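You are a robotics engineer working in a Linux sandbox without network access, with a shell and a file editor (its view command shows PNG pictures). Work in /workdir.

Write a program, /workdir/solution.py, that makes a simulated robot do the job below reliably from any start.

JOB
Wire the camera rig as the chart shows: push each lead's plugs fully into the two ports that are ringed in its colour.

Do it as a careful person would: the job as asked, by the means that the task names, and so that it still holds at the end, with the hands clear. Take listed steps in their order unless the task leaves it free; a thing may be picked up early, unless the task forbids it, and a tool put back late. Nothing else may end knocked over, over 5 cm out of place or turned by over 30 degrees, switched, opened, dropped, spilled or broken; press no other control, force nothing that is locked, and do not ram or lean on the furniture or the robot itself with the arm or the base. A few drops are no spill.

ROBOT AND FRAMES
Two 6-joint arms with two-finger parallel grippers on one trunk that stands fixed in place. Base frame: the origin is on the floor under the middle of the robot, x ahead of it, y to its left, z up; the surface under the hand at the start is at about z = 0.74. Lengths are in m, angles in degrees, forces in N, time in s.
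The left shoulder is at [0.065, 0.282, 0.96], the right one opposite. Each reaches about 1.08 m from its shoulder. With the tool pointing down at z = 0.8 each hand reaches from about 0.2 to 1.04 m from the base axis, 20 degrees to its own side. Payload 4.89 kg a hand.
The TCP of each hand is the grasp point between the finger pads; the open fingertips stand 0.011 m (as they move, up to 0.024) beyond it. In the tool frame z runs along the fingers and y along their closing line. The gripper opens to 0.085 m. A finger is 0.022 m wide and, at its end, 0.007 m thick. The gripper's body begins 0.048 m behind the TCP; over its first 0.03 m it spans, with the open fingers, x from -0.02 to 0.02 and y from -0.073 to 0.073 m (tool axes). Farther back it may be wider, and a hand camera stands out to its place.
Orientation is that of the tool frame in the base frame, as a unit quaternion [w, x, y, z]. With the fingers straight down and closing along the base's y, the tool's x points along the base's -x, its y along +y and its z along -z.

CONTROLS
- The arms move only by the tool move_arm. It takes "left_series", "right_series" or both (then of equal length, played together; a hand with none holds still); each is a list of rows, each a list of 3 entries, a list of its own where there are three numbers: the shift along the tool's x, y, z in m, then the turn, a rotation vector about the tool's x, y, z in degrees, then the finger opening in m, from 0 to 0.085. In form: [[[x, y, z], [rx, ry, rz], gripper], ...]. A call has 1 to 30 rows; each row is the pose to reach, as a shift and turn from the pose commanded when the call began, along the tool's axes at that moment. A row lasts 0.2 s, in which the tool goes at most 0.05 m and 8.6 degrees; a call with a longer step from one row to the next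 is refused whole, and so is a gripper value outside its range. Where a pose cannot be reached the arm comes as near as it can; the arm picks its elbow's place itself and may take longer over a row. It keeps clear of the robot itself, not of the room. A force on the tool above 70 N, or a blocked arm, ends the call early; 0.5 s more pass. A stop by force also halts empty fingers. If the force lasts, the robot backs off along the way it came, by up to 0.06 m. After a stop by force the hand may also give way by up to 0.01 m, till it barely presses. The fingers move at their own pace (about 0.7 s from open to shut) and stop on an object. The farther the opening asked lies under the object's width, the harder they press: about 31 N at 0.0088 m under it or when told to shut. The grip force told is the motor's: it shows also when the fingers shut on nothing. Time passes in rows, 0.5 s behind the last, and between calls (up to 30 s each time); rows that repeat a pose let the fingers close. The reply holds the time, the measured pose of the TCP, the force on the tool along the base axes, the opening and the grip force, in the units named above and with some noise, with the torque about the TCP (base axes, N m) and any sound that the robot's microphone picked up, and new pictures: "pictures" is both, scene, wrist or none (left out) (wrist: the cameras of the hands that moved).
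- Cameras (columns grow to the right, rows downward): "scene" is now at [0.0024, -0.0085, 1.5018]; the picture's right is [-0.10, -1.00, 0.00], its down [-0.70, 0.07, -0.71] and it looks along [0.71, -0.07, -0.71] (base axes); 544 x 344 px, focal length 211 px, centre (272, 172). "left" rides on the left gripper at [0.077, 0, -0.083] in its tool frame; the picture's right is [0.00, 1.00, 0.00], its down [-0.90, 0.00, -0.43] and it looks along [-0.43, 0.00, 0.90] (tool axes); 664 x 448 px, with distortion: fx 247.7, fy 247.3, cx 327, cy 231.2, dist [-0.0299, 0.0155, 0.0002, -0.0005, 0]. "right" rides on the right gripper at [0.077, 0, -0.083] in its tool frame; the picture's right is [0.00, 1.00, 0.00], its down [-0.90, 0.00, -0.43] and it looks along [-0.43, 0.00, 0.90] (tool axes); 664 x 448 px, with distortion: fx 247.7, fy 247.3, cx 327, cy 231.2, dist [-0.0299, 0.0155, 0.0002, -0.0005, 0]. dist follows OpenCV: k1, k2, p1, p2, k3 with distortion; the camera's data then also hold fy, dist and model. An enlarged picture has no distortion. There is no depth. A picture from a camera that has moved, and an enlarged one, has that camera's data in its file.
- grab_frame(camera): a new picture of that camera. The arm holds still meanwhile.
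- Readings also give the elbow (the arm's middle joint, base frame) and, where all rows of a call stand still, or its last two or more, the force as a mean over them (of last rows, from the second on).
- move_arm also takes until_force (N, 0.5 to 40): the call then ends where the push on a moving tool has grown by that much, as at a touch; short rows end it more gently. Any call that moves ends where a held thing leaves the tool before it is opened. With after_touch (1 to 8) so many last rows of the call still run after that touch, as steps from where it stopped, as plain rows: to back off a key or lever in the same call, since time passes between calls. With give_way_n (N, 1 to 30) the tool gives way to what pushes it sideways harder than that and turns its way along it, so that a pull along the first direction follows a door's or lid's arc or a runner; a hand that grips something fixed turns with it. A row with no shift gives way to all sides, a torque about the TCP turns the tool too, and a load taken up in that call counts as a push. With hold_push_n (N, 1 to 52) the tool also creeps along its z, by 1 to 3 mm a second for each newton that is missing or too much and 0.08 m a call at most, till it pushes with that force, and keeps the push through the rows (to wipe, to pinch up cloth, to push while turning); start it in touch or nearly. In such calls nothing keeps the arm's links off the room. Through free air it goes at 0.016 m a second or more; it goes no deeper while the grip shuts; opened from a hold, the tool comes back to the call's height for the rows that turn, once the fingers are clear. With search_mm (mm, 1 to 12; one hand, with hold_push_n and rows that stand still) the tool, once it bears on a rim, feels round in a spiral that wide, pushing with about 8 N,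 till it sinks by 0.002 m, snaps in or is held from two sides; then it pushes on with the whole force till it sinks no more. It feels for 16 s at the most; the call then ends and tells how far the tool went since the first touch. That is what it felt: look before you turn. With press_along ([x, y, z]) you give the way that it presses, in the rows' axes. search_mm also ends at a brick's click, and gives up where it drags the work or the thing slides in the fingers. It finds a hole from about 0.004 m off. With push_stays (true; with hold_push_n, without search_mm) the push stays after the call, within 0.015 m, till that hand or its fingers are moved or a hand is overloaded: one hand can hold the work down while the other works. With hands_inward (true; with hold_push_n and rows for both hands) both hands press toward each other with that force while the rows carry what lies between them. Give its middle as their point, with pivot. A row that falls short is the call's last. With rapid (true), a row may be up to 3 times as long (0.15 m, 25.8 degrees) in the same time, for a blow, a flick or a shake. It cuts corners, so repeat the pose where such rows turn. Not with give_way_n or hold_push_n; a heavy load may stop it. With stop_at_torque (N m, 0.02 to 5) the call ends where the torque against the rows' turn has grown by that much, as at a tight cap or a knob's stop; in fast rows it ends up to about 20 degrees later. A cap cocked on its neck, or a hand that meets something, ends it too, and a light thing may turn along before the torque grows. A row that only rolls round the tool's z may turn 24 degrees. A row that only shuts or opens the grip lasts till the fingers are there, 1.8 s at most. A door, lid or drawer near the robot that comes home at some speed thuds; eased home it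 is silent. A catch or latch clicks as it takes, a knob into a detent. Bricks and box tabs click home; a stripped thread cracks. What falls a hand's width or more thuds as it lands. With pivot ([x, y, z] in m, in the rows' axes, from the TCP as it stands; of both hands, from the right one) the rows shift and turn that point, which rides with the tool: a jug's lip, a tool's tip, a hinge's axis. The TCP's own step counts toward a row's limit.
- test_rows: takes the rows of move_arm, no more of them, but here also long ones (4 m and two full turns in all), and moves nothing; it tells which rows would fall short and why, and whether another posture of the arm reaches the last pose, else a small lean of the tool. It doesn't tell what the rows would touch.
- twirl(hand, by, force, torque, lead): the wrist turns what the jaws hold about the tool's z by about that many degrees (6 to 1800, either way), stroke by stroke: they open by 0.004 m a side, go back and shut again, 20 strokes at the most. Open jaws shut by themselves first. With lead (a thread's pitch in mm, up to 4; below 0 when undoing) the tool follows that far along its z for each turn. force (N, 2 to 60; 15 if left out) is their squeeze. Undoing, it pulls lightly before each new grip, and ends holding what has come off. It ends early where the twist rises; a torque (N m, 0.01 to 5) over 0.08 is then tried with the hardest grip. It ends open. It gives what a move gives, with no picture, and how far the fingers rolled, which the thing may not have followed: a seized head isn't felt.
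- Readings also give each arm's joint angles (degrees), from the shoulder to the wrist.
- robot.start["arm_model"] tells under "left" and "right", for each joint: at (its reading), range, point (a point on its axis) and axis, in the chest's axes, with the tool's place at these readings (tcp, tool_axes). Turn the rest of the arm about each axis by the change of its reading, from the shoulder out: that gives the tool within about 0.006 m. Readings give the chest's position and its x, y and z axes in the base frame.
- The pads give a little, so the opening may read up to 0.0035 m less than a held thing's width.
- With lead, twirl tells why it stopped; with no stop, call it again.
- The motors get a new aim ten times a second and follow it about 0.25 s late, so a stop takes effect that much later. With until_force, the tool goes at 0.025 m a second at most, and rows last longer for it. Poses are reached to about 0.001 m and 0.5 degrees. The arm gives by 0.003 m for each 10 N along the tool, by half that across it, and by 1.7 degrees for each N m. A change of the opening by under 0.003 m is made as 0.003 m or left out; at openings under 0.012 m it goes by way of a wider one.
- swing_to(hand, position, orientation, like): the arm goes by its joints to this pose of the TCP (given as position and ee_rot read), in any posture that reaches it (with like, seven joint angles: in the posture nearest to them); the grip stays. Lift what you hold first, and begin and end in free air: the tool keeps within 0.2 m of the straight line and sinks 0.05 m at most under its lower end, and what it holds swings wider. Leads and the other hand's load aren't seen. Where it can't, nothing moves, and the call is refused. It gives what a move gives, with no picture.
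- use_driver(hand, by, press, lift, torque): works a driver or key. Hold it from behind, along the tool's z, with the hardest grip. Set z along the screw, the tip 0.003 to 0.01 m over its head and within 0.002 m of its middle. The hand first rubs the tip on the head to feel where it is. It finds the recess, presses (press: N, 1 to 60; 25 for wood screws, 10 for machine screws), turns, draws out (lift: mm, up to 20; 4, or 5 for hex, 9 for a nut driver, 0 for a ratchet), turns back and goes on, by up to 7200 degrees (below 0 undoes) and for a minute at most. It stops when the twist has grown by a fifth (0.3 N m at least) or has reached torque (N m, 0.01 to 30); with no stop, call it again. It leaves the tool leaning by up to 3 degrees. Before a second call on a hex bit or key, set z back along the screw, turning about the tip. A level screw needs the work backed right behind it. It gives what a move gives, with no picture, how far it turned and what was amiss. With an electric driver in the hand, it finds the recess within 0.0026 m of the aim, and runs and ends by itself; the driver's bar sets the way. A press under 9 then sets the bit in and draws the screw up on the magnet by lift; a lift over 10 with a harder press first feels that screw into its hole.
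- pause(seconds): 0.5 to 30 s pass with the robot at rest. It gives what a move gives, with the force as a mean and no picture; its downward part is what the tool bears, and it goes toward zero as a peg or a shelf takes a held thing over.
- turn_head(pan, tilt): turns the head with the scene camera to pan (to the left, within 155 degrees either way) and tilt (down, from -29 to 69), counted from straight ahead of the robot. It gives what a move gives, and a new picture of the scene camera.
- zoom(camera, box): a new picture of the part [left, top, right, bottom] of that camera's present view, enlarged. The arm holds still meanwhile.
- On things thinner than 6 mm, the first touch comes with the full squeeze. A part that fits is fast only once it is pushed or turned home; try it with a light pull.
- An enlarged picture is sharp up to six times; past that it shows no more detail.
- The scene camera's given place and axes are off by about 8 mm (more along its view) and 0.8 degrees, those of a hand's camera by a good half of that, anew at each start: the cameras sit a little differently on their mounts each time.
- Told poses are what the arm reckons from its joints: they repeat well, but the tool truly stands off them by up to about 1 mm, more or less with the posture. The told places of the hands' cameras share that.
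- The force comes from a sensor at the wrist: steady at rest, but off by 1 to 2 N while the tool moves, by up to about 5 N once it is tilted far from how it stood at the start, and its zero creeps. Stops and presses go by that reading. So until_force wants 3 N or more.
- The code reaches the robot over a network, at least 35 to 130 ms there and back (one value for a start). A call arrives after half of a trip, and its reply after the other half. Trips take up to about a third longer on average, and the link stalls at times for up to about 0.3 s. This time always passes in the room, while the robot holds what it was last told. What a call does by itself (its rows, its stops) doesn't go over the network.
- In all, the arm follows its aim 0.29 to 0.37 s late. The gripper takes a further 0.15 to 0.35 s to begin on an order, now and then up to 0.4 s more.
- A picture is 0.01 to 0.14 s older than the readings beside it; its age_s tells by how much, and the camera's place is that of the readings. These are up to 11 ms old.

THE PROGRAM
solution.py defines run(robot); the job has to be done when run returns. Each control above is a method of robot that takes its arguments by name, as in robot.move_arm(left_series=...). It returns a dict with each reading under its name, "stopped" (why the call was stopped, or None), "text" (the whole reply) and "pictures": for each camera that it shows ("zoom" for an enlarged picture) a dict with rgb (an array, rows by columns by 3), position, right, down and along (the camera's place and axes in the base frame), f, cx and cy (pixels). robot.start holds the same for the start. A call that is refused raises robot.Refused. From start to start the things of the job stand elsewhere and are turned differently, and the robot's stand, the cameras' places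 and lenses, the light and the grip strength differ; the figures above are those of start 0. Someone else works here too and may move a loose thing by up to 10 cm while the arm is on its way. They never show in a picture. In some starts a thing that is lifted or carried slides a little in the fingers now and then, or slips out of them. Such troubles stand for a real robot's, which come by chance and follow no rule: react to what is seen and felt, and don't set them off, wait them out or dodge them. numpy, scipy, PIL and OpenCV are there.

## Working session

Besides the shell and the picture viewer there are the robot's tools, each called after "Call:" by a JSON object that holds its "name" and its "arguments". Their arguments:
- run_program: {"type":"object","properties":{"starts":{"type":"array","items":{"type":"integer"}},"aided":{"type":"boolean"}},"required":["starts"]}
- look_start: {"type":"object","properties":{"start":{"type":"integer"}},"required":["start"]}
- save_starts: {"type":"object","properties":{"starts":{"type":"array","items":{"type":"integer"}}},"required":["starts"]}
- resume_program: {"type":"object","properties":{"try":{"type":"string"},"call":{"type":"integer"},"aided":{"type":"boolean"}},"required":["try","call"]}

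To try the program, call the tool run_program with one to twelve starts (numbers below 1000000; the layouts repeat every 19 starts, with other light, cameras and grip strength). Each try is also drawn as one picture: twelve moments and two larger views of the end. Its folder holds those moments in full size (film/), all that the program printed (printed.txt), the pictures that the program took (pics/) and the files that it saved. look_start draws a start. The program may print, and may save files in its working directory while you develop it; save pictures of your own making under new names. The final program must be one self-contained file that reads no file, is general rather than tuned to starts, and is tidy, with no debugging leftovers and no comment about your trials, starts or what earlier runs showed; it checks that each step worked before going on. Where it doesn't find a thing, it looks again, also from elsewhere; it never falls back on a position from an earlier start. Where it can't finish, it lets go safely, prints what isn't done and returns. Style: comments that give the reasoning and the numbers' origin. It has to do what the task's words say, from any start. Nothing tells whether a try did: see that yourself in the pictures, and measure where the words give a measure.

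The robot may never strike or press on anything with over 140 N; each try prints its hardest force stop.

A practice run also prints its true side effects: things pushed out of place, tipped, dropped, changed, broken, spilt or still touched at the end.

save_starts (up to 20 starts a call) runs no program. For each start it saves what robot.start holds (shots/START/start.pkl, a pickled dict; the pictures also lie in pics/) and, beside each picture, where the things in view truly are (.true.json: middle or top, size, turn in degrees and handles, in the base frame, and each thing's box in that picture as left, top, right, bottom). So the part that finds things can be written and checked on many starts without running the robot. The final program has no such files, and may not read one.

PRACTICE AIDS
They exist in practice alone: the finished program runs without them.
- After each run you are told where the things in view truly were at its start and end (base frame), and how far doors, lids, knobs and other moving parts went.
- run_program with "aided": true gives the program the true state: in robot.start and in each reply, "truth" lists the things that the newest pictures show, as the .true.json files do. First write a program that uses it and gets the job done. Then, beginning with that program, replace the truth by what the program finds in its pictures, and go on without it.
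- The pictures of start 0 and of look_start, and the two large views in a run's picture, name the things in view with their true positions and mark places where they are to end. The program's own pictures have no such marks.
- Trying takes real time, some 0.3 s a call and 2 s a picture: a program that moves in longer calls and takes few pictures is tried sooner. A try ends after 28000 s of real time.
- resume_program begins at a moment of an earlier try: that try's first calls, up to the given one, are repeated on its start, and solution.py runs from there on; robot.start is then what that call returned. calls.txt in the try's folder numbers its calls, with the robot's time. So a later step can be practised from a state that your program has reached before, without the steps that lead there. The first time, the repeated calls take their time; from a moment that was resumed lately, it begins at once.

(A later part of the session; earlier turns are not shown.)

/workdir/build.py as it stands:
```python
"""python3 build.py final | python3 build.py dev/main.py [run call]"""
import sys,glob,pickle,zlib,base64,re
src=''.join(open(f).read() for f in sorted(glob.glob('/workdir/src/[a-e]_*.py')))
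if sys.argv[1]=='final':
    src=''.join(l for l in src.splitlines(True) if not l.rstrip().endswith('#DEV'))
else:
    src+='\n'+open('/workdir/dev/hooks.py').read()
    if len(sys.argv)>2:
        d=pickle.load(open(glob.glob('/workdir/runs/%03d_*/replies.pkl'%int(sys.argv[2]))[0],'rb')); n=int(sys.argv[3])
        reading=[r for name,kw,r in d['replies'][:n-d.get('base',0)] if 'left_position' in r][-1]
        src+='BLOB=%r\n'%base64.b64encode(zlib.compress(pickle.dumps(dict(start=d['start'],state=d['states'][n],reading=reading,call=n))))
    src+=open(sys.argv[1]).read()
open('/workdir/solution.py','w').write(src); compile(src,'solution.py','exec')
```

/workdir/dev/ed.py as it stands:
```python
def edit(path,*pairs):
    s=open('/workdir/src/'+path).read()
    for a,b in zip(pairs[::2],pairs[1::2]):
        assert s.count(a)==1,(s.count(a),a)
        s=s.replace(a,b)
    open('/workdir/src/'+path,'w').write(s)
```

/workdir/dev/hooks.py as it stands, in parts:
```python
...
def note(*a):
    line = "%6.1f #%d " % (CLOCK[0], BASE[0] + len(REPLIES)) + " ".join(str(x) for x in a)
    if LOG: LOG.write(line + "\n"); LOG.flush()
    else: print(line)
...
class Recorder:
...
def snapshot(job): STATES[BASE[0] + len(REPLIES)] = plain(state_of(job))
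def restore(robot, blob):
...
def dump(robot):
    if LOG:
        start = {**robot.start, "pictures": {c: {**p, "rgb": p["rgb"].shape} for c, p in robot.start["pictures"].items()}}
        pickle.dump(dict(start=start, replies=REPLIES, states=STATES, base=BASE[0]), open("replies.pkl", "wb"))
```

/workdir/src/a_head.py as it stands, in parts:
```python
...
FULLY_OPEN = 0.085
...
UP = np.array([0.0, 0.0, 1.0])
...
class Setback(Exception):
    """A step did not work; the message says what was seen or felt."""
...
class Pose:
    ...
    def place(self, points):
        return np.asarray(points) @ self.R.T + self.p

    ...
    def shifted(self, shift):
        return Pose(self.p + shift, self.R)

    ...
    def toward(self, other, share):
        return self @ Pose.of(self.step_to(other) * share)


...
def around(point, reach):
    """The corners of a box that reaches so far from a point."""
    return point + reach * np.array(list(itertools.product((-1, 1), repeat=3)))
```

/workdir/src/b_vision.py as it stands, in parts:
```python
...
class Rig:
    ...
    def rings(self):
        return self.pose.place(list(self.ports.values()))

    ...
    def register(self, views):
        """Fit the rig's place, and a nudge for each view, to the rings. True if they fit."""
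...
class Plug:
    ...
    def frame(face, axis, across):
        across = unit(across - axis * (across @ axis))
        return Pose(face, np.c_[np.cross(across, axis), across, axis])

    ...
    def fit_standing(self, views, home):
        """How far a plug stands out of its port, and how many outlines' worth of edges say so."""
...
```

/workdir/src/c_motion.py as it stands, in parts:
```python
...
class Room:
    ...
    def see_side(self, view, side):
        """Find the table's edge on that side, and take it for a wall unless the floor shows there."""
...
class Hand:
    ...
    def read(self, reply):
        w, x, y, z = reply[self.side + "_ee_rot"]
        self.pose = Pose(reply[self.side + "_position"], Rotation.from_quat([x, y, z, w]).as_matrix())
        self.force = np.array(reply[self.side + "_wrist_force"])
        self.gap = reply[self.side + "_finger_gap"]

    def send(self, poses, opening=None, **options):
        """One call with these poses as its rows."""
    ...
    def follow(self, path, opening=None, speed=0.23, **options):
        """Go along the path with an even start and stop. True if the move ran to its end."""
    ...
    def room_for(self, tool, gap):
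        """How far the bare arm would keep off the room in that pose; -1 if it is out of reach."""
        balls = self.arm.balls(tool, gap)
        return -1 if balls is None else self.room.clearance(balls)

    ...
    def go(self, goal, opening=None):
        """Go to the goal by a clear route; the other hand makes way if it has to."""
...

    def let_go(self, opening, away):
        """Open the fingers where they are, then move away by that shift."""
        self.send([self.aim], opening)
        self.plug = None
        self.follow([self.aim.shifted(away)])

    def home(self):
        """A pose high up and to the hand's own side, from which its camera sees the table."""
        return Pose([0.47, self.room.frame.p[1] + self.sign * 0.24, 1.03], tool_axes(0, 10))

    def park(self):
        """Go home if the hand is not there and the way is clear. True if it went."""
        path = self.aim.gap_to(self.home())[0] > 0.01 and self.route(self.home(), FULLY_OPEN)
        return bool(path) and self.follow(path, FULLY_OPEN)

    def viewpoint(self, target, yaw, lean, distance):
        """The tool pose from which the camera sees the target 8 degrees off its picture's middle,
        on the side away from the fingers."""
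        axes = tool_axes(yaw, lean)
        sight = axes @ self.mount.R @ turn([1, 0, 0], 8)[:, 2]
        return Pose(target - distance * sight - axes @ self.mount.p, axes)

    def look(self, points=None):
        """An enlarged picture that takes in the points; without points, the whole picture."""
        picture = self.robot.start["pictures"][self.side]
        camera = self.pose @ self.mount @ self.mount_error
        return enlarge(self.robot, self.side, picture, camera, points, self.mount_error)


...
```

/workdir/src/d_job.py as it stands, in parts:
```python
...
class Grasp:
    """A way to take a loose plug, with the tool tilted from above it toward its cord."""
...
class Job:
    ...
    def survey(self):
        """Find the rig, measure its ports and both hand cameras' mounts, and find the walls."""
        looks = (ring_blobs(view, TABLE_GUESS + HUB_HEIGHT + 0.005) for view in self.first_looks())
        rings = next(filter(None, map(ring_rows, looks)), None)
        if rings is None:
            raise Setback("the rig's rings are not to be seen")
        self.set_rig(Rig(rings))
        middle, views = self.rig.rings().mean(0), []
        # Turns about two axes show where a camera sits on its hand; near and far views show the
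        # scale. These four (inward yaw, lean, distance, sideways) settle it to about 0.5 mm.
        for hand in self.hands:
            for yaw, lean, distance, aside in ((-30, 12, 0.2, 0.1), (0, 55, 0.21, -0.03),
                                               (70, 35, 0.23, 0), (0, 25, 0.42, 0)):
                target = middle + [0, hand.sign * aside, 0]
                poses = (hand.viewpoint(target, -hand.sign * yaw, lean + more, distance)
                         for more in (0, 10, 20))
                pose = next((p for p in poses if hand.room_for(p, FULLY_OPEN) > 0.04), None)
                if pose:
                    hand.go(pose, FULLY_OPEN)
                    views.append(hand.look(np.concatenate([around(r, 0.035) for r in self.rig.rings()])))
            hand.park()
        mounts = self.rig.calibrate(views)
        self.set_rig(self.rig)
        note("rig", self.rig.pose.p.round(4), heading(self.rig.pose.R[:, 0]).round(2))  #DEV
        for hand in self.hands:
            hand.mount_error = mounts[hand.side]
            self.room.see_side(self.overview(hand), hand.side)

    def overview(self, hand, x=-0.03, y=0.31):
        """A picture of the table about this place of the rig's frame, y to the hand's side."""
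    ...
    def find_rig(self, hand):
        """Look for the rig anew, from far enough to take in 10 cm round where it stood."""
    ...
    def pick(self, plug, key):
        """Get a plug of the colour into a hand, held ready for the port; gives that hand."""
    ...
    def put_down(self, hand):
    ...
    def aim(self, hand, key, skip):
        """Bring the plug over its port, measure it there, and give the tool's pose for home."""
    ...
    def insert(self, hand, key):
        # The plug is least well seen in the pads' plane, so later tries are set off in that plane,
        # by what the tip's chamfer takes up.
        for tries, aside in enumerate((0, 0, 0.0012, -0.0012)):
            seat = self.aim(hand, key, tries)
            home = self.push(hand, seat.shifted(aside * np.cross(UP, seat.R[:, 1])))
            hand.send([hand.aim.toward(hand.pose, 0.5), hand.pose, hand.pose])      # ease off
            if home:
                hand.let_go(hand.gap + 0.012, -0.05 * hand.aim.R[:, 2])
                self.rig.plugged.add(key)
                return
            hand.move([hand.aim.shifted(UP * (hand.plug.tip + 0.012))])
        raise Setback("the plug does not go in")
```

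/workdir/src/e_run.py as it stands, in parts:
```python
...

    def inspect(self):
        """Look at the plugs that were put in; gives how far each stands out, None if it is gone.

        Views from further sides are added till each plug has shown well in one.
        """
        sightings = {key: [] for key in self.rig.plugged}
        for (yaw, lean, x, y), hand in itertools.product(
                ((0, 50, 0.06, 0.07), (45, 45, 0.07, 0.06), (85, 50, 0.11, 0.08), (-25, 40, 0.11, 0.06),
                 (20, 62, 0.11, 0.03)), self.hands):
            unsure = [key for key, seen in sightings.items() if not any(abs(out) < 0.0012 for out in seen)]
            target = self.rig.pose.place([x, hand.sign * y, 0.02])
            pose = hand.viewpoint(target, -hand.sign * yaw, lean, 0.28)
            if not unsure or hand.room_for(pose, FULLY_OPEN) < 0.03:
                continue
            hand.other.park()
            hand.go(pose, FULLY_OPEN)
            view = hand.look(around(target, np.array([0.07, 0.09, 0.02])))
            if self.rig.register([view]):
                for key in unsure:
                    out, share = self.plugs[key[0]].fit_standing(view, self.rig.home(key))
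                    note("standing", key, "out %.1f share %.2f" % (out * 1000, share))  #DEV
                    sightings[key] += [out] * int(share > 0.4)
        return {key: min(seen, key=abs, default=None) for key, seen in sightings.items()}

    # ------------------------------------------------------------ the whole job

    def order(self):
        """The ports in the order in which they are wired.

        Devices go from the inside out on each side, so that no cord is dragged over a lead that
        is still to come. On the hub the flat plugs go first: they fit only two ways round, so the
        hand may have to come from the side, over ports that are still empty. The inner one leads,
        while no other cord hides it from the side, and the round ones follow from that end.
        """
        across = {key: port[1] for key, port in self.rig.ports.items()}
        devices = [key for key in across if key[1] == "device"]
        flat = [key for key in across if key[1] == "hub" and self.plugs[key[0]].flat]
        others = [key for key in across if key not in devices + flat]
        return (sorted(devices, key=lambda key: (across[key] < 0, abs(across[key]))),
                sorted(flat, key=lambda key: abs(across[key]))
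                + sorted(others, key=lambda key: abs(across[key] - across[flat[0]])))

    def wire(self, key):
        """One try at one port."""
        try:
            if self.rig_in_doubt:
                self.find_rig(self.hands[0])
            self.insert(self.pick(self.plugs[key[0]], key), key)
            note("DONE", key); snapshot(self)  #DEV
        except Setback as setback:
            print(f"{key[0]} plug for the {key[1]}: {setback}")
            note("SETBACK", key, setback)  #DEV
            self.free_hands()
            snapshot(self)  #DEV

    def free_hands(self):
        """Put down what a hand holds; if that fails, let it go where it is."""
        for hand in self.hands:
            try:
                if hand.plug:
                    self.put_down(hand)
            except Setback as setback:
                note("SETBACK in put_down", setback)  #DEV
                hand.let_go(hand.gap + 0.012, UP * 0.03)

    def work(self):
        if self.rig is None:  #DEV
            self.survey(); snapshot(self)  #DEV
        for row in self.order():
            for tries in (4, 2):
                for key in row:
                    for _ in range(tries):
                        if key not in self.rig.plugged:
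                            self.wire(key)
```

```bash
cd /workdir && python3 - <<'EOF'
s=open('/workdir/src/e_run.py').read()
a=s.index('    def inspect(self):'); b=s.index('    # ------------------------------------------------------------ the whole job')
s=s[:a]+'''    def inspect(self):
        """Look at the plugs that were put in. Gives, for each that is not home, how far it stands
        out, or None if it is gone.

        Cords hide a part of each plug, so the views of two places of each hand are fitted
        together, and those of two more places each if some plug still seems amiss.
        """
        views, faults = [], dict.fromkeys(self.rig.plugged)
        for places in (((0, 50), (45, 45)), ((-25, 40), (80, 50))):
            for hand in self.hands if faults else ():
                hand.other.park()
                target = self.rig.pose.place([0.06, hand.sign * 0.03, 0.02])
                for yaw, lean in places:
                    pose = hand.viewpoint(target, -hand.sign * yaw, lean, 0.28)
                    if hand.room_for(pose, FULLY_OPEN) > 0.03:
                        hand.go(pose, FULLY_OPEN)
                        view = hand.look(np.concatenate([around(r + UP * 0.02, 0.025) for r in self.rig.rings()]))
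                        views += [view] * self.rig.register([view])
            for key in list(faults):
                out, share = self.plugs[key[0]].fit_standing(views, self.rig.home(key))
                note("standing", key, "out %.1f share %.2f of %d" % (out * 1000, share, len(views)))  #DEV
                # A plug that is there shows a third of its outline, an empty ring under a tenth.
                faults[key] = out if share > 0.14 * len(views) else None
                if faults[key] is not None and out < 0.0018:
                    del faults[key]
        if len(views) < 2:
            raise Setback("the rig's rings are not to be seen")
        return faults

    def press_home(self, key, out):
        """Take a plug that stands out of its port by so much, and push it in."""
        plug = self.plugs[key[0]]
        self.rig.plugged.remove(key)
        lying = [plug.frame(np.zeros(3), np.eye(3)[0], across) for across in np.eye(3)[1:]]
        seats = ((hand, self.seat(hand, plug, key, Grasp(plug, pose, tilt, 0.021).held))
                 for tilt in (50, 60, 70) for pose in lying for hand in self.hands)
        hand, seat = next((pair for pair in seats if pair[1]), (None, None))
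        self.rig.plugged.add(key)
        if seat is None:
            raise Setback("no hand can get at the plug")
        tool, back = seat.shifted(UP * out), -0.05 * seat.R[:, 2]
        hand.go(tool.shifted(back), plug.width + 0.012)
        if hand.follow([tool], speed=0.05, until_force=6):
            hand.send([hand.aim], 0)
            # The plugs snap in at 18 N at most; the arm gives by 7 mm under 28 N.
            hand.follow([seat.shifted(-UP * 0.008)], speed=0.02, until_force=28)
            hand.ease_off()
        hand.let_go(plug.width + 0.012, back)

'''+s[b:]
a=s.index('    def wire(self, key):')
s=s[:a]+'''    def wire(self, key):
        if self.rig_in_doubt:
            self.find_rig(self.hands[0])
        self.insert(self.pick(self.plugs[key[0]], key), key)
        note("DONE", key); snapshot(self)  #DEV

    def attempt(self, what, tries, step, *arguments):
        """Try a step so many times, with empty hands each time; gives its result, or None."""
        for _ in range(tries):
            try:
                return step(*arguments)
            except Setback as setback:
                print(f"{what}: {setback}")
                note("SETBACK", what, setback)  #DEV
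                self.free_hands()
                if self.rig: snapshot(self)  #DEV
        return None

    def free_hands(self):
        """Put down what a hand holds; if that fails, let it go where it is."""
        for hand in self.hands:
            try:
                if hand.plug:
                    self.put_down(hand)
            except Setback as setback:
                note("SETBACK in put_down", setback)  #DEV
                hand.let_go(hand.gap + 0.012, UP * 0.03)

    def work(self):
        """Do the job; gives what is not done."""
        if not (self.rig or self.attempt("survey", 3, self.survey)):
            return ["the rig was not found, and nothing is wired"]
        snapshot(self)  #DEV
        faults = {}
        for _ in range(3):
            for key, out in faults.items():
                if out is None:
                    self.rig.plugged.remove(key)
                else:
                    self.attempt(name(key), 1, self.press_home, key, out)
            # A port that fails is left for a while, since a plug may lie under another lead.
            for row, tries in itertools.product(self.order(), (4, 2)):
                for key in row:
                    if key not in self.rig.plugged:
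                        self.attempt(name(key), tries, self.wire, key)
            faults = self.attempt("last look", 2, self.inspect)
            if not faults and len(self.rig.plugged) == len(self.rig.ports):
                break
            faults = faults or {}
        return ([f"{name(key)} is not in" for key in self.rig.ports if key not in self.rig.plugged]
                + [f"{name(key)} does not look home" for key in faults or ()]
                + ["the plugs could not be checked by sight"] * (faults is None))

    def withdraw(self):
        """Take both hands clear of the work."""
        self.free_hands()
        for hand in self.hands * 2 if self.room else ():    # one may have to go before the other
            hand.park()


def name(key):
    return f"the {key[1]}'s {key[0]} plug"


def run(robot):
    job = Job(robot)
    try:
        undone = job.work()
    finally:
        job.withdraw()
    print("Not done: " + "; ".join(undone) + "." if undone else "All twelve plugs are home.")
'''
open('/workdir/src/e_run.py','w').write(s)
exec(open('/workdir/dev/ed.py').read())
edit('d_job.py','''            hand.send([hand.aim.toward(hand.pose, 0.5), hand.pose, hand.pose])      # ease off
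''','''            hand.ease_off()
''','''            self.room.see_side(self.overview(hand), hand.side)
''','''            self.room.see_side(self.overview(hand), hand.side)
        return self.rig
''')
edit('c_motion.py','''    def let_go(self, opening, away):''','''    def ease_off(self):
        """Take the push off, by aiming for where the hand stands."""
        self.send([self.aim.toward(self.pose, 0.5), self.pose, self.pose])

    def let_go(self, opening, away):''')
EOF
cat > dev/m3.py <<'EOF'
def run(robot):
    robot=Recorder(robot)
    try:
        job=restore(robot,BLOB) if "BLOB" in globals() else Job(robot)
        undone=job.work(); job.withdraw(); note("MISSING",undone); print(undone or "ALL HOME"); snapshot(job)
    except Exception: note(traceback.format_exc()); print("CRASH")
    dump(robot)
EOF
python3 build.py dev/m3.py
```

```text
(no output)
```

Call:
{"name": "run_program", "arguments": {"starts": [1,2,3,4,6,7,8,9]}}

```text
start 1: the program ran to its end; ended at 1928 s after 1330 calls; force stops 0; side effects: none; picture: runs/012_start1/film.png
truly, at the start (base frame, m): blue lead middle [0.717, 0.361, 0.746]; blue plug middle [0.6, 0.382, 0.75], turned -91.0 degrees; blue plug middle [0.599, 0.342, 0.75], turned -91.0 degrees; yellow lead middle [0.716, 0.279, 0.746]; yellow plug middle [0.596, 0.3, 0.75], turned -91.0 degrees; yellow plug middle [0.596, 0.26, 0.75], turned -91.0 degrees; purple lead middle [0.715, 0.197, 0.746]; purple plug middle [0.598, 0.218, 0.75], turned -91.0 degrees; purple plug middle [0.597, 0.178, 0.75], turned -91.0 degrees; red lead middle [0.712, -0.289, 0.746]; red plug middle [0.594, -0.271, 0.75], turned -89.0 degrees; red plug middle [0.595, -0.311, 0.75], turned -89.0 degrees; orange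 lead middle [0.714, -0.371, 0.746]; orange plug middle [0.593, -0.353, 0.75], turned -89.0 degrees; orange plug middle [0.594, -0.393, 0.75], turned -89.0 degrees; green lead middle [0.715, -0.453, 0.746]
truly, at the end (base frame, m): blue lead middle [0.742, 0.092, 0.882]; blue plug middle [0.675, 0.072, 0.795], turned 88.0 degrees; blue plug middle [0.79, 0.094, 0.807], turned -91.0 degrees; yellow lead middle [0.709, 0.047, 0.852]; yellow plug middle [0.671, -0.016, 0.792], turned -157.0 degrees; yellow plug middle [0.788, 0.05, 0.804], turned -90.0 degrees; purple lead middle [0.737, 0.005, 0.865]; purple plug middle [0.668, -0.103, 0.794], turned -162.0 degrees; purple plug middle [0.786, -0.01, 0.812], turned -88.0 degrees; red lead middle [0.771, -0.16, 0.844]; red plug middle [0.783, -0.074, 0.8], turned -95.0 degrees; red plug middle [0.667, -0.148, 0.794], turned -24.0 degrees; orange lead middle [0.737, -0.149, 0.814]; orange plug middle [0.781, -0.134, 0.804], turned -97.0 degrees; orange plug middle [0.67, -0.06, 0.792], turned -26.0 degrees; green lead middle [0.82, -0.262, 0.791]
the hub's green plug: the plug does not come to lie so that it can be taken
the hub's green plug: the plug does not come to lie so that it can be taken
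the hub's green plug: the plug does not come to lie so that it can be taken
the hub's green plug: the plug does not come to lie so that it can be taken
the hub's green plug: the plug does not come to lie so that it can be taken
the hub's green plug: the plug does not come to lie so that it can be taken
the hub's green plug: the plug does not come to lie so that it can be taken
the hub's green plug: the plug does not come to lie so that it can be taken
the hub's green plug: the plug does not come to lie so that it can be taken
the hub's green plug: the plug does not come to lie so that it can be taken
the hub's green plug: the plug does not come to lie so that it can be taken
the hub's green plug: the plug does not come to lie so that it can be taken
the hub's green plug: the plug does not come to lie so that it can be taken
the hub's green plug: the plug does not come to lie so that it can be taken
the hub's green plug: the plug does not come to lie so that it can be taken
the hub's green plug: the plug does not come to lie so that it can be taken
the hub's green plug: the plug does not come to lie so that it can be taken
the hub's green plug: the plug does not come to lie so that it can be taken
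["the hub's green plug is not in"]

start 2: the program ran to its end; ended at 540 s after 373 calls; force stops 0; side effects: none; picture: runs/012_start2/film.png
truly, at the start (base frame, m): blue lead middle [0.81, 0.463, 0.746]; blue plug middle [0.692, 0.475, 0.75], turned -86.0 degrees; blue plug middle [0.694, 0.435, 0.75], turned -86.0 degrees; yellow lead middle [0.816, 0.381, 0.746]; yellow plug middle [0.695, 0.393, 0.75], turned -86.0 degrees; yellow plug middle [0.698, 0.353, 0.75], turned -86.0 degrees; purple lead middle [0.822, 0.3, 0.746]; purple plug middle [0.703, 0.311, 0.75], turned -86.0 degrees; purple plug middle [0.706, 0.271, 0.75], turned -86.0 degrees; red lead middle [0.823, -0.2, 0.746]; red plug middle [0.705, -0.18, 0.75], turned -90.0 degrees; red plug middle [0.705, -0.22, 0.75], turned -90.0 degrees; orange lead middle [0.823, -0.282, 0.746]; orange plug middle [0.703, -0.262, 0.75], turned -90.0 degrees; orange plug middle [0.703, -0.302, 0.75], turned -90.0 degrees; green lead middle [0.822, -0.364, 0.746]
truly, at the end (base frame, m): blue lead middle [0.817, 0.181, 0.873]; blue plug middle [0.747, 0.156, 0.795], turned 89.0 degrees; blue plug middle [0.861, 0.179, 0.807], turned -92.0 degrees; yellow lead middle [0.792, 0.144, 0.866]; yellow plug middle [0.744, 0.069, 0.792], turned -162.0 degrees; yellow plug middle [0.86, 0.135, 0.804], turned -90.0 degrees; purple lead middle [0.811, 0.093, 0.86]; purple plug middle [0.742, -0.019, 0.794], turned -162.0 degrees; purple plug middle [0.858, 0.075, 0.812], turned -91.0 degrees; red lead middle [0.842, -0.074, 0.86]; red plug middle [0.857, 0.011, 0.8], turned -86.0 degrees; red plug middle [0.741, -0.063, 0.794], turned -17.0 degrees; orange lead middle [0.798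, -0.071, 0.826]; orange plug middle [0.855, -0.049, 0.804], turned -93.0 degrees; orange plug middle [0.743, 0.024, 0.792], turned -33.0 degrees; green lead middle [0.809, 0.0, 0.816]
the hub's green plug: the plug and its ring could not be made out
ALL HOME

start 3: the program ran to its end; ended at 500 s after 347 calls; force stops 0; side effects: none; picture: runs/012_start3/film.png
truly, at the start (base frame, m): blue lead middle [0.808, 0.427, 0.746]; blue plug middle [0.691, 0.449, 0.75], turned -91.0 degrees; blue plug middle [0.691, 0.409, 0.75], turned -91.0 degrees; yellow lead middle [0.807, 0.345, 0.746]; yellow plug middle [0.688, 0.367, 0.75], turned -91.0 degrees; yellow plug middle [0.687, 0.327, 0.75], turned -91.0 degrees; purple lead middle [0.806, 0.263, 0.746]; purple plug middle [0.689, 0.285, 0.75], turned -91.0 degrees; purple plug middle [0.688, 0.245, 0.75], turned -91.0 degrees; red lead middle [0.802, -0.252, 0.746]; red plug middle [0.686, -0.224, 0.75], turned -94.0 degrees; red plug middle [0.684, -0.264, 0.75], turned -94.0 degrees; orange lead middle [0.797, -0.333, 0.746]; orange plug middle [0.679, -0.306, 0.75], turned -94.0 degrees; orange plug middle [0.676, -0.346, 0.75], turned -94.0 degrees; green lead middle [0.791, -0.416, 0.746]
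truly, at the end (base frame, m): blue lead middle [0.823, 0.119, 0.855]; blue plug middle [0.754, 0.111, 0.795], turned 90.0 degrees; blue plug middle [0.868, 0.138, 0.807], turned -88.0 degrees; yellow lead middle [0.819, 0.099, 0.848]; yellow plug middle [0.755, 0.023, 0.792], turned -160.0 degrees; yellow plug middle [0.869, 0.094, 0.804], turned -89.0 degrees; purple lead middle [0.83, 0.049, 0.849]; purple plug middle [0.756, -0.064, 0.794], turned -160.0 degrees; purple plug middle [0.869, 0.034, 0.812], turned -91.0 degrees; red lead middle [0.858, -0.118, 0.854]; red plug middle [0.869, -0.03, 0.8], turned -88.0 degrees; red plug middle [0.756, -0.109, 0.794], turned -22.0 degrees; orange lead middle [0.819, -0.111, 0.818]; orange plug middle [0.87, -0.09, 0.804], turned -91.0 degrees; orange plug middle [0.755, -0.021, 0.792], turned -22.0 degrees; green lead middle [0.825, -0.049, 0.812]
ALL HOME

start 4: the program ran to its end; ended at 604 s after 407 calls; force stops 0; side effects: none; picture: runs/012_start4/film.png
truly, at the start (base frame, m): blue lead middle [0.714, 0.364, 0.746]; blue plug middle [0.598, 0.391, 0.75], turned -93.0 degrees; blue plug middle [0.596, 0.351, 0.75], turned -93.0 degrees; yellow lead middle [0.709, 0.283, 0.746]; yellow plug middle [0.591, 0.309, 0.75], turned -93.0 degrees; yellow plug middle [0.588, 0.269, 0.75], turned -93.0 degrees; purple lead middle [0.705, 0.201, 0.746]; purple plug middle [0.588, 0.227, 0.75], turned -93.0 degrees; purple plug middle [0.586, 0.187, 0.75], turned -93.0 degrees; red lead middle [0.702, -0.302, 0.746]; red plug middle [0.585, -0.281, 0.75], turned -90.0 degrees; red plug middle [0.585, -0.321, 0.75], turned -90.0 degrees; orange lead middle [0.702, -0.384, 0.746];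 orange plug middle [0.582, -0.363, 0.75], turned -90.0 degrees; orange plug middle [0.582, -0.403, 0.75], turned -90.0 degrees; green lead middle [0.701, -0.466, 0.746]
truly, at the end (base frame, m): blue lead middle [0.718, 0.103, 0.897]; blue plug middle [0.66, 0.05, 0.794], turned -88.0 degrees; blue plug middle [0.773, 0.08, 0.807], turned -88.0 degrees; yellow lead middle [0.749, 0.032, 0.854]; yellow plug middle [0.663, -0.038, 0.792], turned -149.0 degrees; yellow plug middle [0.775, 0.036, 0.804], turned -89.0 degrees; purple lead middle [0.74, -0.01, 0.857]; purple plug middle [0.667, -0.125, 0.794], turned -157.0 degrees; purple plug middle [0.777, -0.023, 0.812], turned -87.0 degrees; red lead middle [0.77, -0.176, 0.856]; red plug middle [0.779, -0.088, 0.8], turned -86.0 degrees; red plug middle [0.668, -0.17, 0.794], turned -18.0 degrees; orange lead middle [0.731, -0.171, 0.821]; orange plug middle [0.781, -0.147, 0.804], turned -91.0 degrees; orange plug middle [0.665, -0.082, 0.792], turned -23.0 degrees; green lead middle [0.72, -0.088, 0.806]
the hub's green plug: the hand has no clear way
the hub's blue plug: the hand has no clear way
the hub's blue plug: the hand has no clear way
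the hub's blue plug: the hand has no clear way
the hub's blue plug: the hand has no clear way
ALL HOME

start 6: the program ran to its end; ended at 476 s after 333 calls; force stops 0; side effects: none; picture: runs/012_start6/film.png
truly, at the start (base frame, m): blue lead middle [0.677, 0.501, 0.746]; blue plug middle [0.56, 0.523, 0.75], turned -91.0 degrees; blue plug middle [0.559, 0.483, 0.75], turned -91.0 degrees; yellow lead middle [0.676, 0.42, 0.746]; yellow plug middle [0.556, 0.441, 0.75], turned -91.0 degrees; yellow plug middle [0.556, 0.401, 0.75], turned -91.0 degrees; purple lead middle [0.675, 0.338, 0.746]; purple plug middle [0.558, 0.359, 0.75], turned -91.0 degrees; purple plug middle [0.557, 0.319, 0.75], turned -91.0 degrees; red lead middle [0.652, -0.145, 0.746]; red plug middle [0.534, -0.124, 0.75], turned -91.0 degrees; red plug middle [0.534, -0.164, 0.75], turned -91.0 degrees; orange lead middle [0.651, -0.227, 0.746]; orange plug middle [0.531, -0.206, 0.75], turned -91.0 degrees; orange plug middle [0.53, -0.246, 0.75], turned -91.0 degrees; green lead middle [0.649, -0.31, 0.746]
truly, at the end (base frame, m): blue lead middle [0.664, 0.192, 0.903]; blue plug middle [0.6, 0.21, 0.795], turned -92.0 degrees; blue plug middle [0.714, 0.235, 0.807], turned -89.0 degrees; yellow lead middle [0.648, 0.175, 0.897]; yellow plug middle [0.599, 0.122, 0.792], turned -161.0 degrees; yellow plug middle [0.713, 0.191, 0.804], turned -91.0 degrees; purple lead middle [0.649, 0.133, 0.881]; purple plug middle [0.597, 0.035, 0.794], turned -161.0 degrees; purple plug middle [0.713, 0.131, 0.812], turned -92.0 degrees; red lead middle [0.703, -0.019, 0.84]; red plug middle [0.712, 0.067, 0.8], turned -92.0 degrees; red plug middle [0.597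, -0.01, 0.794], turned -22.0 degrees; orange lead middle [0.643, -0.016, 0.857]; orange plug middle [0.711, 0.007, 0.804], turned -91.0 degrees; orange plug middle [0.598, 0.078, 0.792], turned -23.0 degrees; green lead middle [0.659, 0.067, 0.885]
ALL HOME

start 7: the program ran to its end; ended at 584 s after 427 calls; force stops 0; side effects: none; picture: runs/012_start7/film.png
truly, at the start (base frame, m): blue lead middle [0.756, 0.375, 0.746]; blue plug middle [0.639, 0.395, 0.75], turned -90.0 degrees; blue plug middle [0.639, 0.355, 0.75], turned -90.0 degrees; yellow lead middle [0.757, 0.293, 0.746]; yellow plug middle [0.637, 0.313, 0.75], turned -90.0 degrees; yellow plug middle [0.637, 0.273, 0.75], turned -90.0 degrees; purple lead middle [0.757, 0.211, 0.746]; purple plug middle [0.639, 0.231, 0.75], turned -90.0 degrees; purple plug middle [0.639, 0.191, 0.75], turned -90.0 degrees; red lead middle [0.763, -0.288, 0.746]; red plug middle [0.644, -0.273, 0.75], turned -88.0 degrees; red plug middle [0.646, -0.313, 0.75], turned -88.0 degrees; orange lead middle [0.766, -0.37, 0.746]; orange plug middle [0.646, -0.355, 0.75], turned -88.0 degrees; orange plug middle [0.647, -0.395, 0.75], turned -88.0 degrees; green lead middle [0.77, -0.452, 0.746]
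truly, at the end (base frame, m): blue lead middle [0.745, 0.045, 0.903]; blue plug middle [0.683, 0.065, 0.795], turned -92.0 degrees; blue plug middle [0.798, 0.087, 0.807], turned -92.0 degrees; yellow lead middle [0.733, 0.025, 0.899]; yellow plug middle [0.68, -0.023, 0.792], turned -159.0 degrees; yellow plug middle [0.796, 0.043, 0.804], turned -91.0 degrees; purple lead middle [0.73, -0.012, 0.88]; purple plug middle [0.677, -0.111, 0.794], turned -166.0 degrees; purple plug middle [0.794, -0.017, 0.812], turned -89.0 degrees; red lead middle [0.779, -0.167, 0.848]; red plug middle [0.792, -0.081, 0.8], turned -90.0 degrees; red plug middle [0.675, -0.155, 0.794], turned -25.0 degrees; orange lead middle [0.724, -0.136, 0.845]; orange plug middle [0.789, -0.141, 0.804], turned -95.0 degrees; orange plug middle [0.678, -0.067, 0.792], turned -24.0 degrees; green lead middle [0.729, -0.085, 0.88]
the hub's green plug: the plug and its ring could not be made out
the hub's blue plug: the plug and its ring could not be made out
the hub's blue plug: the plug and its ring could not be made out
the hub's blue plug: the plug and its ring could not be made out
ALL HOME

start 8: the program ran to its end; ended at 2061 s after 1351 calls; force stops 0; side effects: none; picture: runs/012_start8/film.png
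truly, at the start (base frame, m): blue lead middle [0.792, 0.47, 0.746]; blue plug middle [0.674, 0.485, 0.75], turned -87.0 degrees; blue plug middle [0.676, 0.445, 0.75], turned -87.0 degrees; yellow lead middle [0.796, 0.389, 0.746]; yellow plug middle [0.675, 0.403, 0.75], turned -87.0 degrees; yellow plug middle [0.677, 0.363, 0.75], turned -87.0 degrees; purple lead middle [0.8, 0.307, 0.746]; purple plug middle [0.681, 0.321, 0.75], turned -87.0 degrees; purple plug middle [0.683, 0.281, 0.75], turned -87.0 degrees; red lead middle [0.812, -0.184, 0.746]; red plug middle [0.694, -0.171, 0.75], turned -87.0 degrees; red plug middle [0.696, -0.211, 0.75], turned -87.0 degrees; orange lead middle [0.817, -0.266, 0.746]; orange plug middle [0.696, -0.253, 0.75], turned -87.0 degrees; orange plug middle [0.699, -0.293, 0.75], turned -87.0 degrees; green lead middle [0.822, -0.348, 0.746]
truly, at the end (base frame, m): blue lead middle [0.853, 0.173, 0.846]; blue plug middle [0.786, 0.172, 0.795], turned 88.0 degrees; blue plug middle [0.9, 0.198, 0.807], turned -89.0 degrees; yellow lead middle [0.835, 0.178, 0.852]; yellow plug middle [0.786, 0.084, 0.792], turned -157.0 degrees; yellow plug middle [0.9, 0.155, 0.804], turned -84.0 degrees; purple lead middle [0.866, 0.111, 0.843]; purple plug middle [0.787, -0.003, 0.794], turned -156.0 degrees; purple plug middle [0.9, 0.095, 0.812], turned -88.0 degrees; red lead middle [0.893, -0.054, 0.848]; red plug middle [0.901, 0.031, 0.8], turned -90.0 degrees; red plug middle [0.788, -0.048, 0.794], turned -17.0 degrees; orange lead middle [0.858, -0.046, 0.812]; orange plug middle [0.901, -0.029, 0.804], turned -92.0 degrees; orange plug middle [0.787, 0.04, 0.792], turned -24.0 degrees; green lead middle [0.944, -0.154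, 0.789]
the hub's green plug: the plug does not come to lie so that it can be taken
the hub's green plug: the plug does not come to lie so that it can be taken
the hub's green plug: the plug does not come to lie so that it can be taken
the hub's green plug: the plug does not come to lie so that it can be taken
the hub's yellow plug: the hand was stopped on its way
the hub's yellow plug: the hand was stopped on its way
the hub's yellow plug: the hand was stopped on its way
the hub's yellow plug: the hand was stopped on its way
the hub's green plug: the plug does not come to lie so that it can be taken
the hub's green plug: the plug does not come to lie so that it can be taken
the hub's green plug: the plug does not come to lie so that it can be taken
the hub's green plug: the plug does not come to lie so that it can be taken
the hub's green plug: the plug does not come to lie so that it can be taken
the hub's green plug: the plug does not come to lie so that it can be taken
the hub's green plug: the plug does not come to lie so that it can be taken
the hub's green plug: the plug does not come to lie so that it can be taken
the hub's green plug: the plug does not come to lie so that it can be taken
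the hub's green plug: the plug does not come to lie so that it can be taken
the hub's green plug: the plug does not come to lie so that it can be taken
the hub's green plug: the plug does not come to lie so that it can be taken
the hub's green plug: the plug does not come to lie so that it can be taken
the hub's green plug: the plug does not come to lie so that it can be taken
["the hub's green plug is not in"]

start 9: the program ran to its end; ended at 517 s after 358 calls; force stops 0; side effects: none; picture: runs/012_start9/film.png
truly, at the start (base frame, m): blue lead middle [0.812, 0.432, 0.746]; blue plug middle [0.694, 0.446, 0.75], turned -87.0 degrees; blue plug middle [0.696, 0.406, 0.75], turned -87.0 degrees; yellow lead middle [0.817, 0.351, 0.746]; yellow plug middle [0.696, 0.364, 0.75], turned -87.0 degrees; yellow plug middle [0.698, 0.324, 0.75], turned -87.0 degrees; purple lead middle [0.821, 0.269, 0.746]; purple plug middle [0.702, 0.282, 0.75], turned -87.0 degrees; purple plug middle [0.705, 0.242, 0.75], turned -87.0 degrees; red lead middle [0.812, -0.257, 0.746]; red plug middle [0.694, -0.236, 0.75], turned -90.0 degrees; red plug middle [0.694, -0.276, 0.75], turned -91.0 degrees; orange lead middle [0.811, -0.339, 0.746]; orange plug middle [0.692, -0.318, 0.75], turned -90.0 degrees; orange plug middle [0.691, -0.358, 0.75], turned -91.0 degrees; green lead middle [0.81, -0.421, 0.746]
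truly, at the end (base frame, m): blue lead middle [0.842, 0.122, 0.889]; blue plug middle [0.791, 0.11, 0.795], turned 88.0 degrees; blue plug middle [0.906, 0.132, 0.807], turned -91.0 degrees; yellow lead middle [0.849, 0.088, 0.89]; yellow plug middle [0.788, 0.023, 0.792], turned -169.0 degrees; yellow plug middle [0.905, 0.088, 0.804], turned -92.0 degrees; purple lead middle [0.844, 0.041, 0.87]; purple plug middle [0.785, -0.065, 0.794], turned -161.0 degrees; purple plug middle [0.902, 0.028, 0.812], turned -92.0 degrees; red lead middle [0.884, -0.122, 0.862]; red plug middle [0.9, -0.036, 0.8], turned -93.0 degrees; red plug middle [0.784, -0.109, 0.794], turned -25.0 degrees; orange lead middle [0.84, -0.117, 0.829]; orange plug middle [0.898, -0.096, 0.804], turned -93.0 degrees; orange plug middle [0.787, -0.022, 0.792], turned -24.0 degrees; green lead middle [0.846, -0.036, 0.883]
ALL HOME
```

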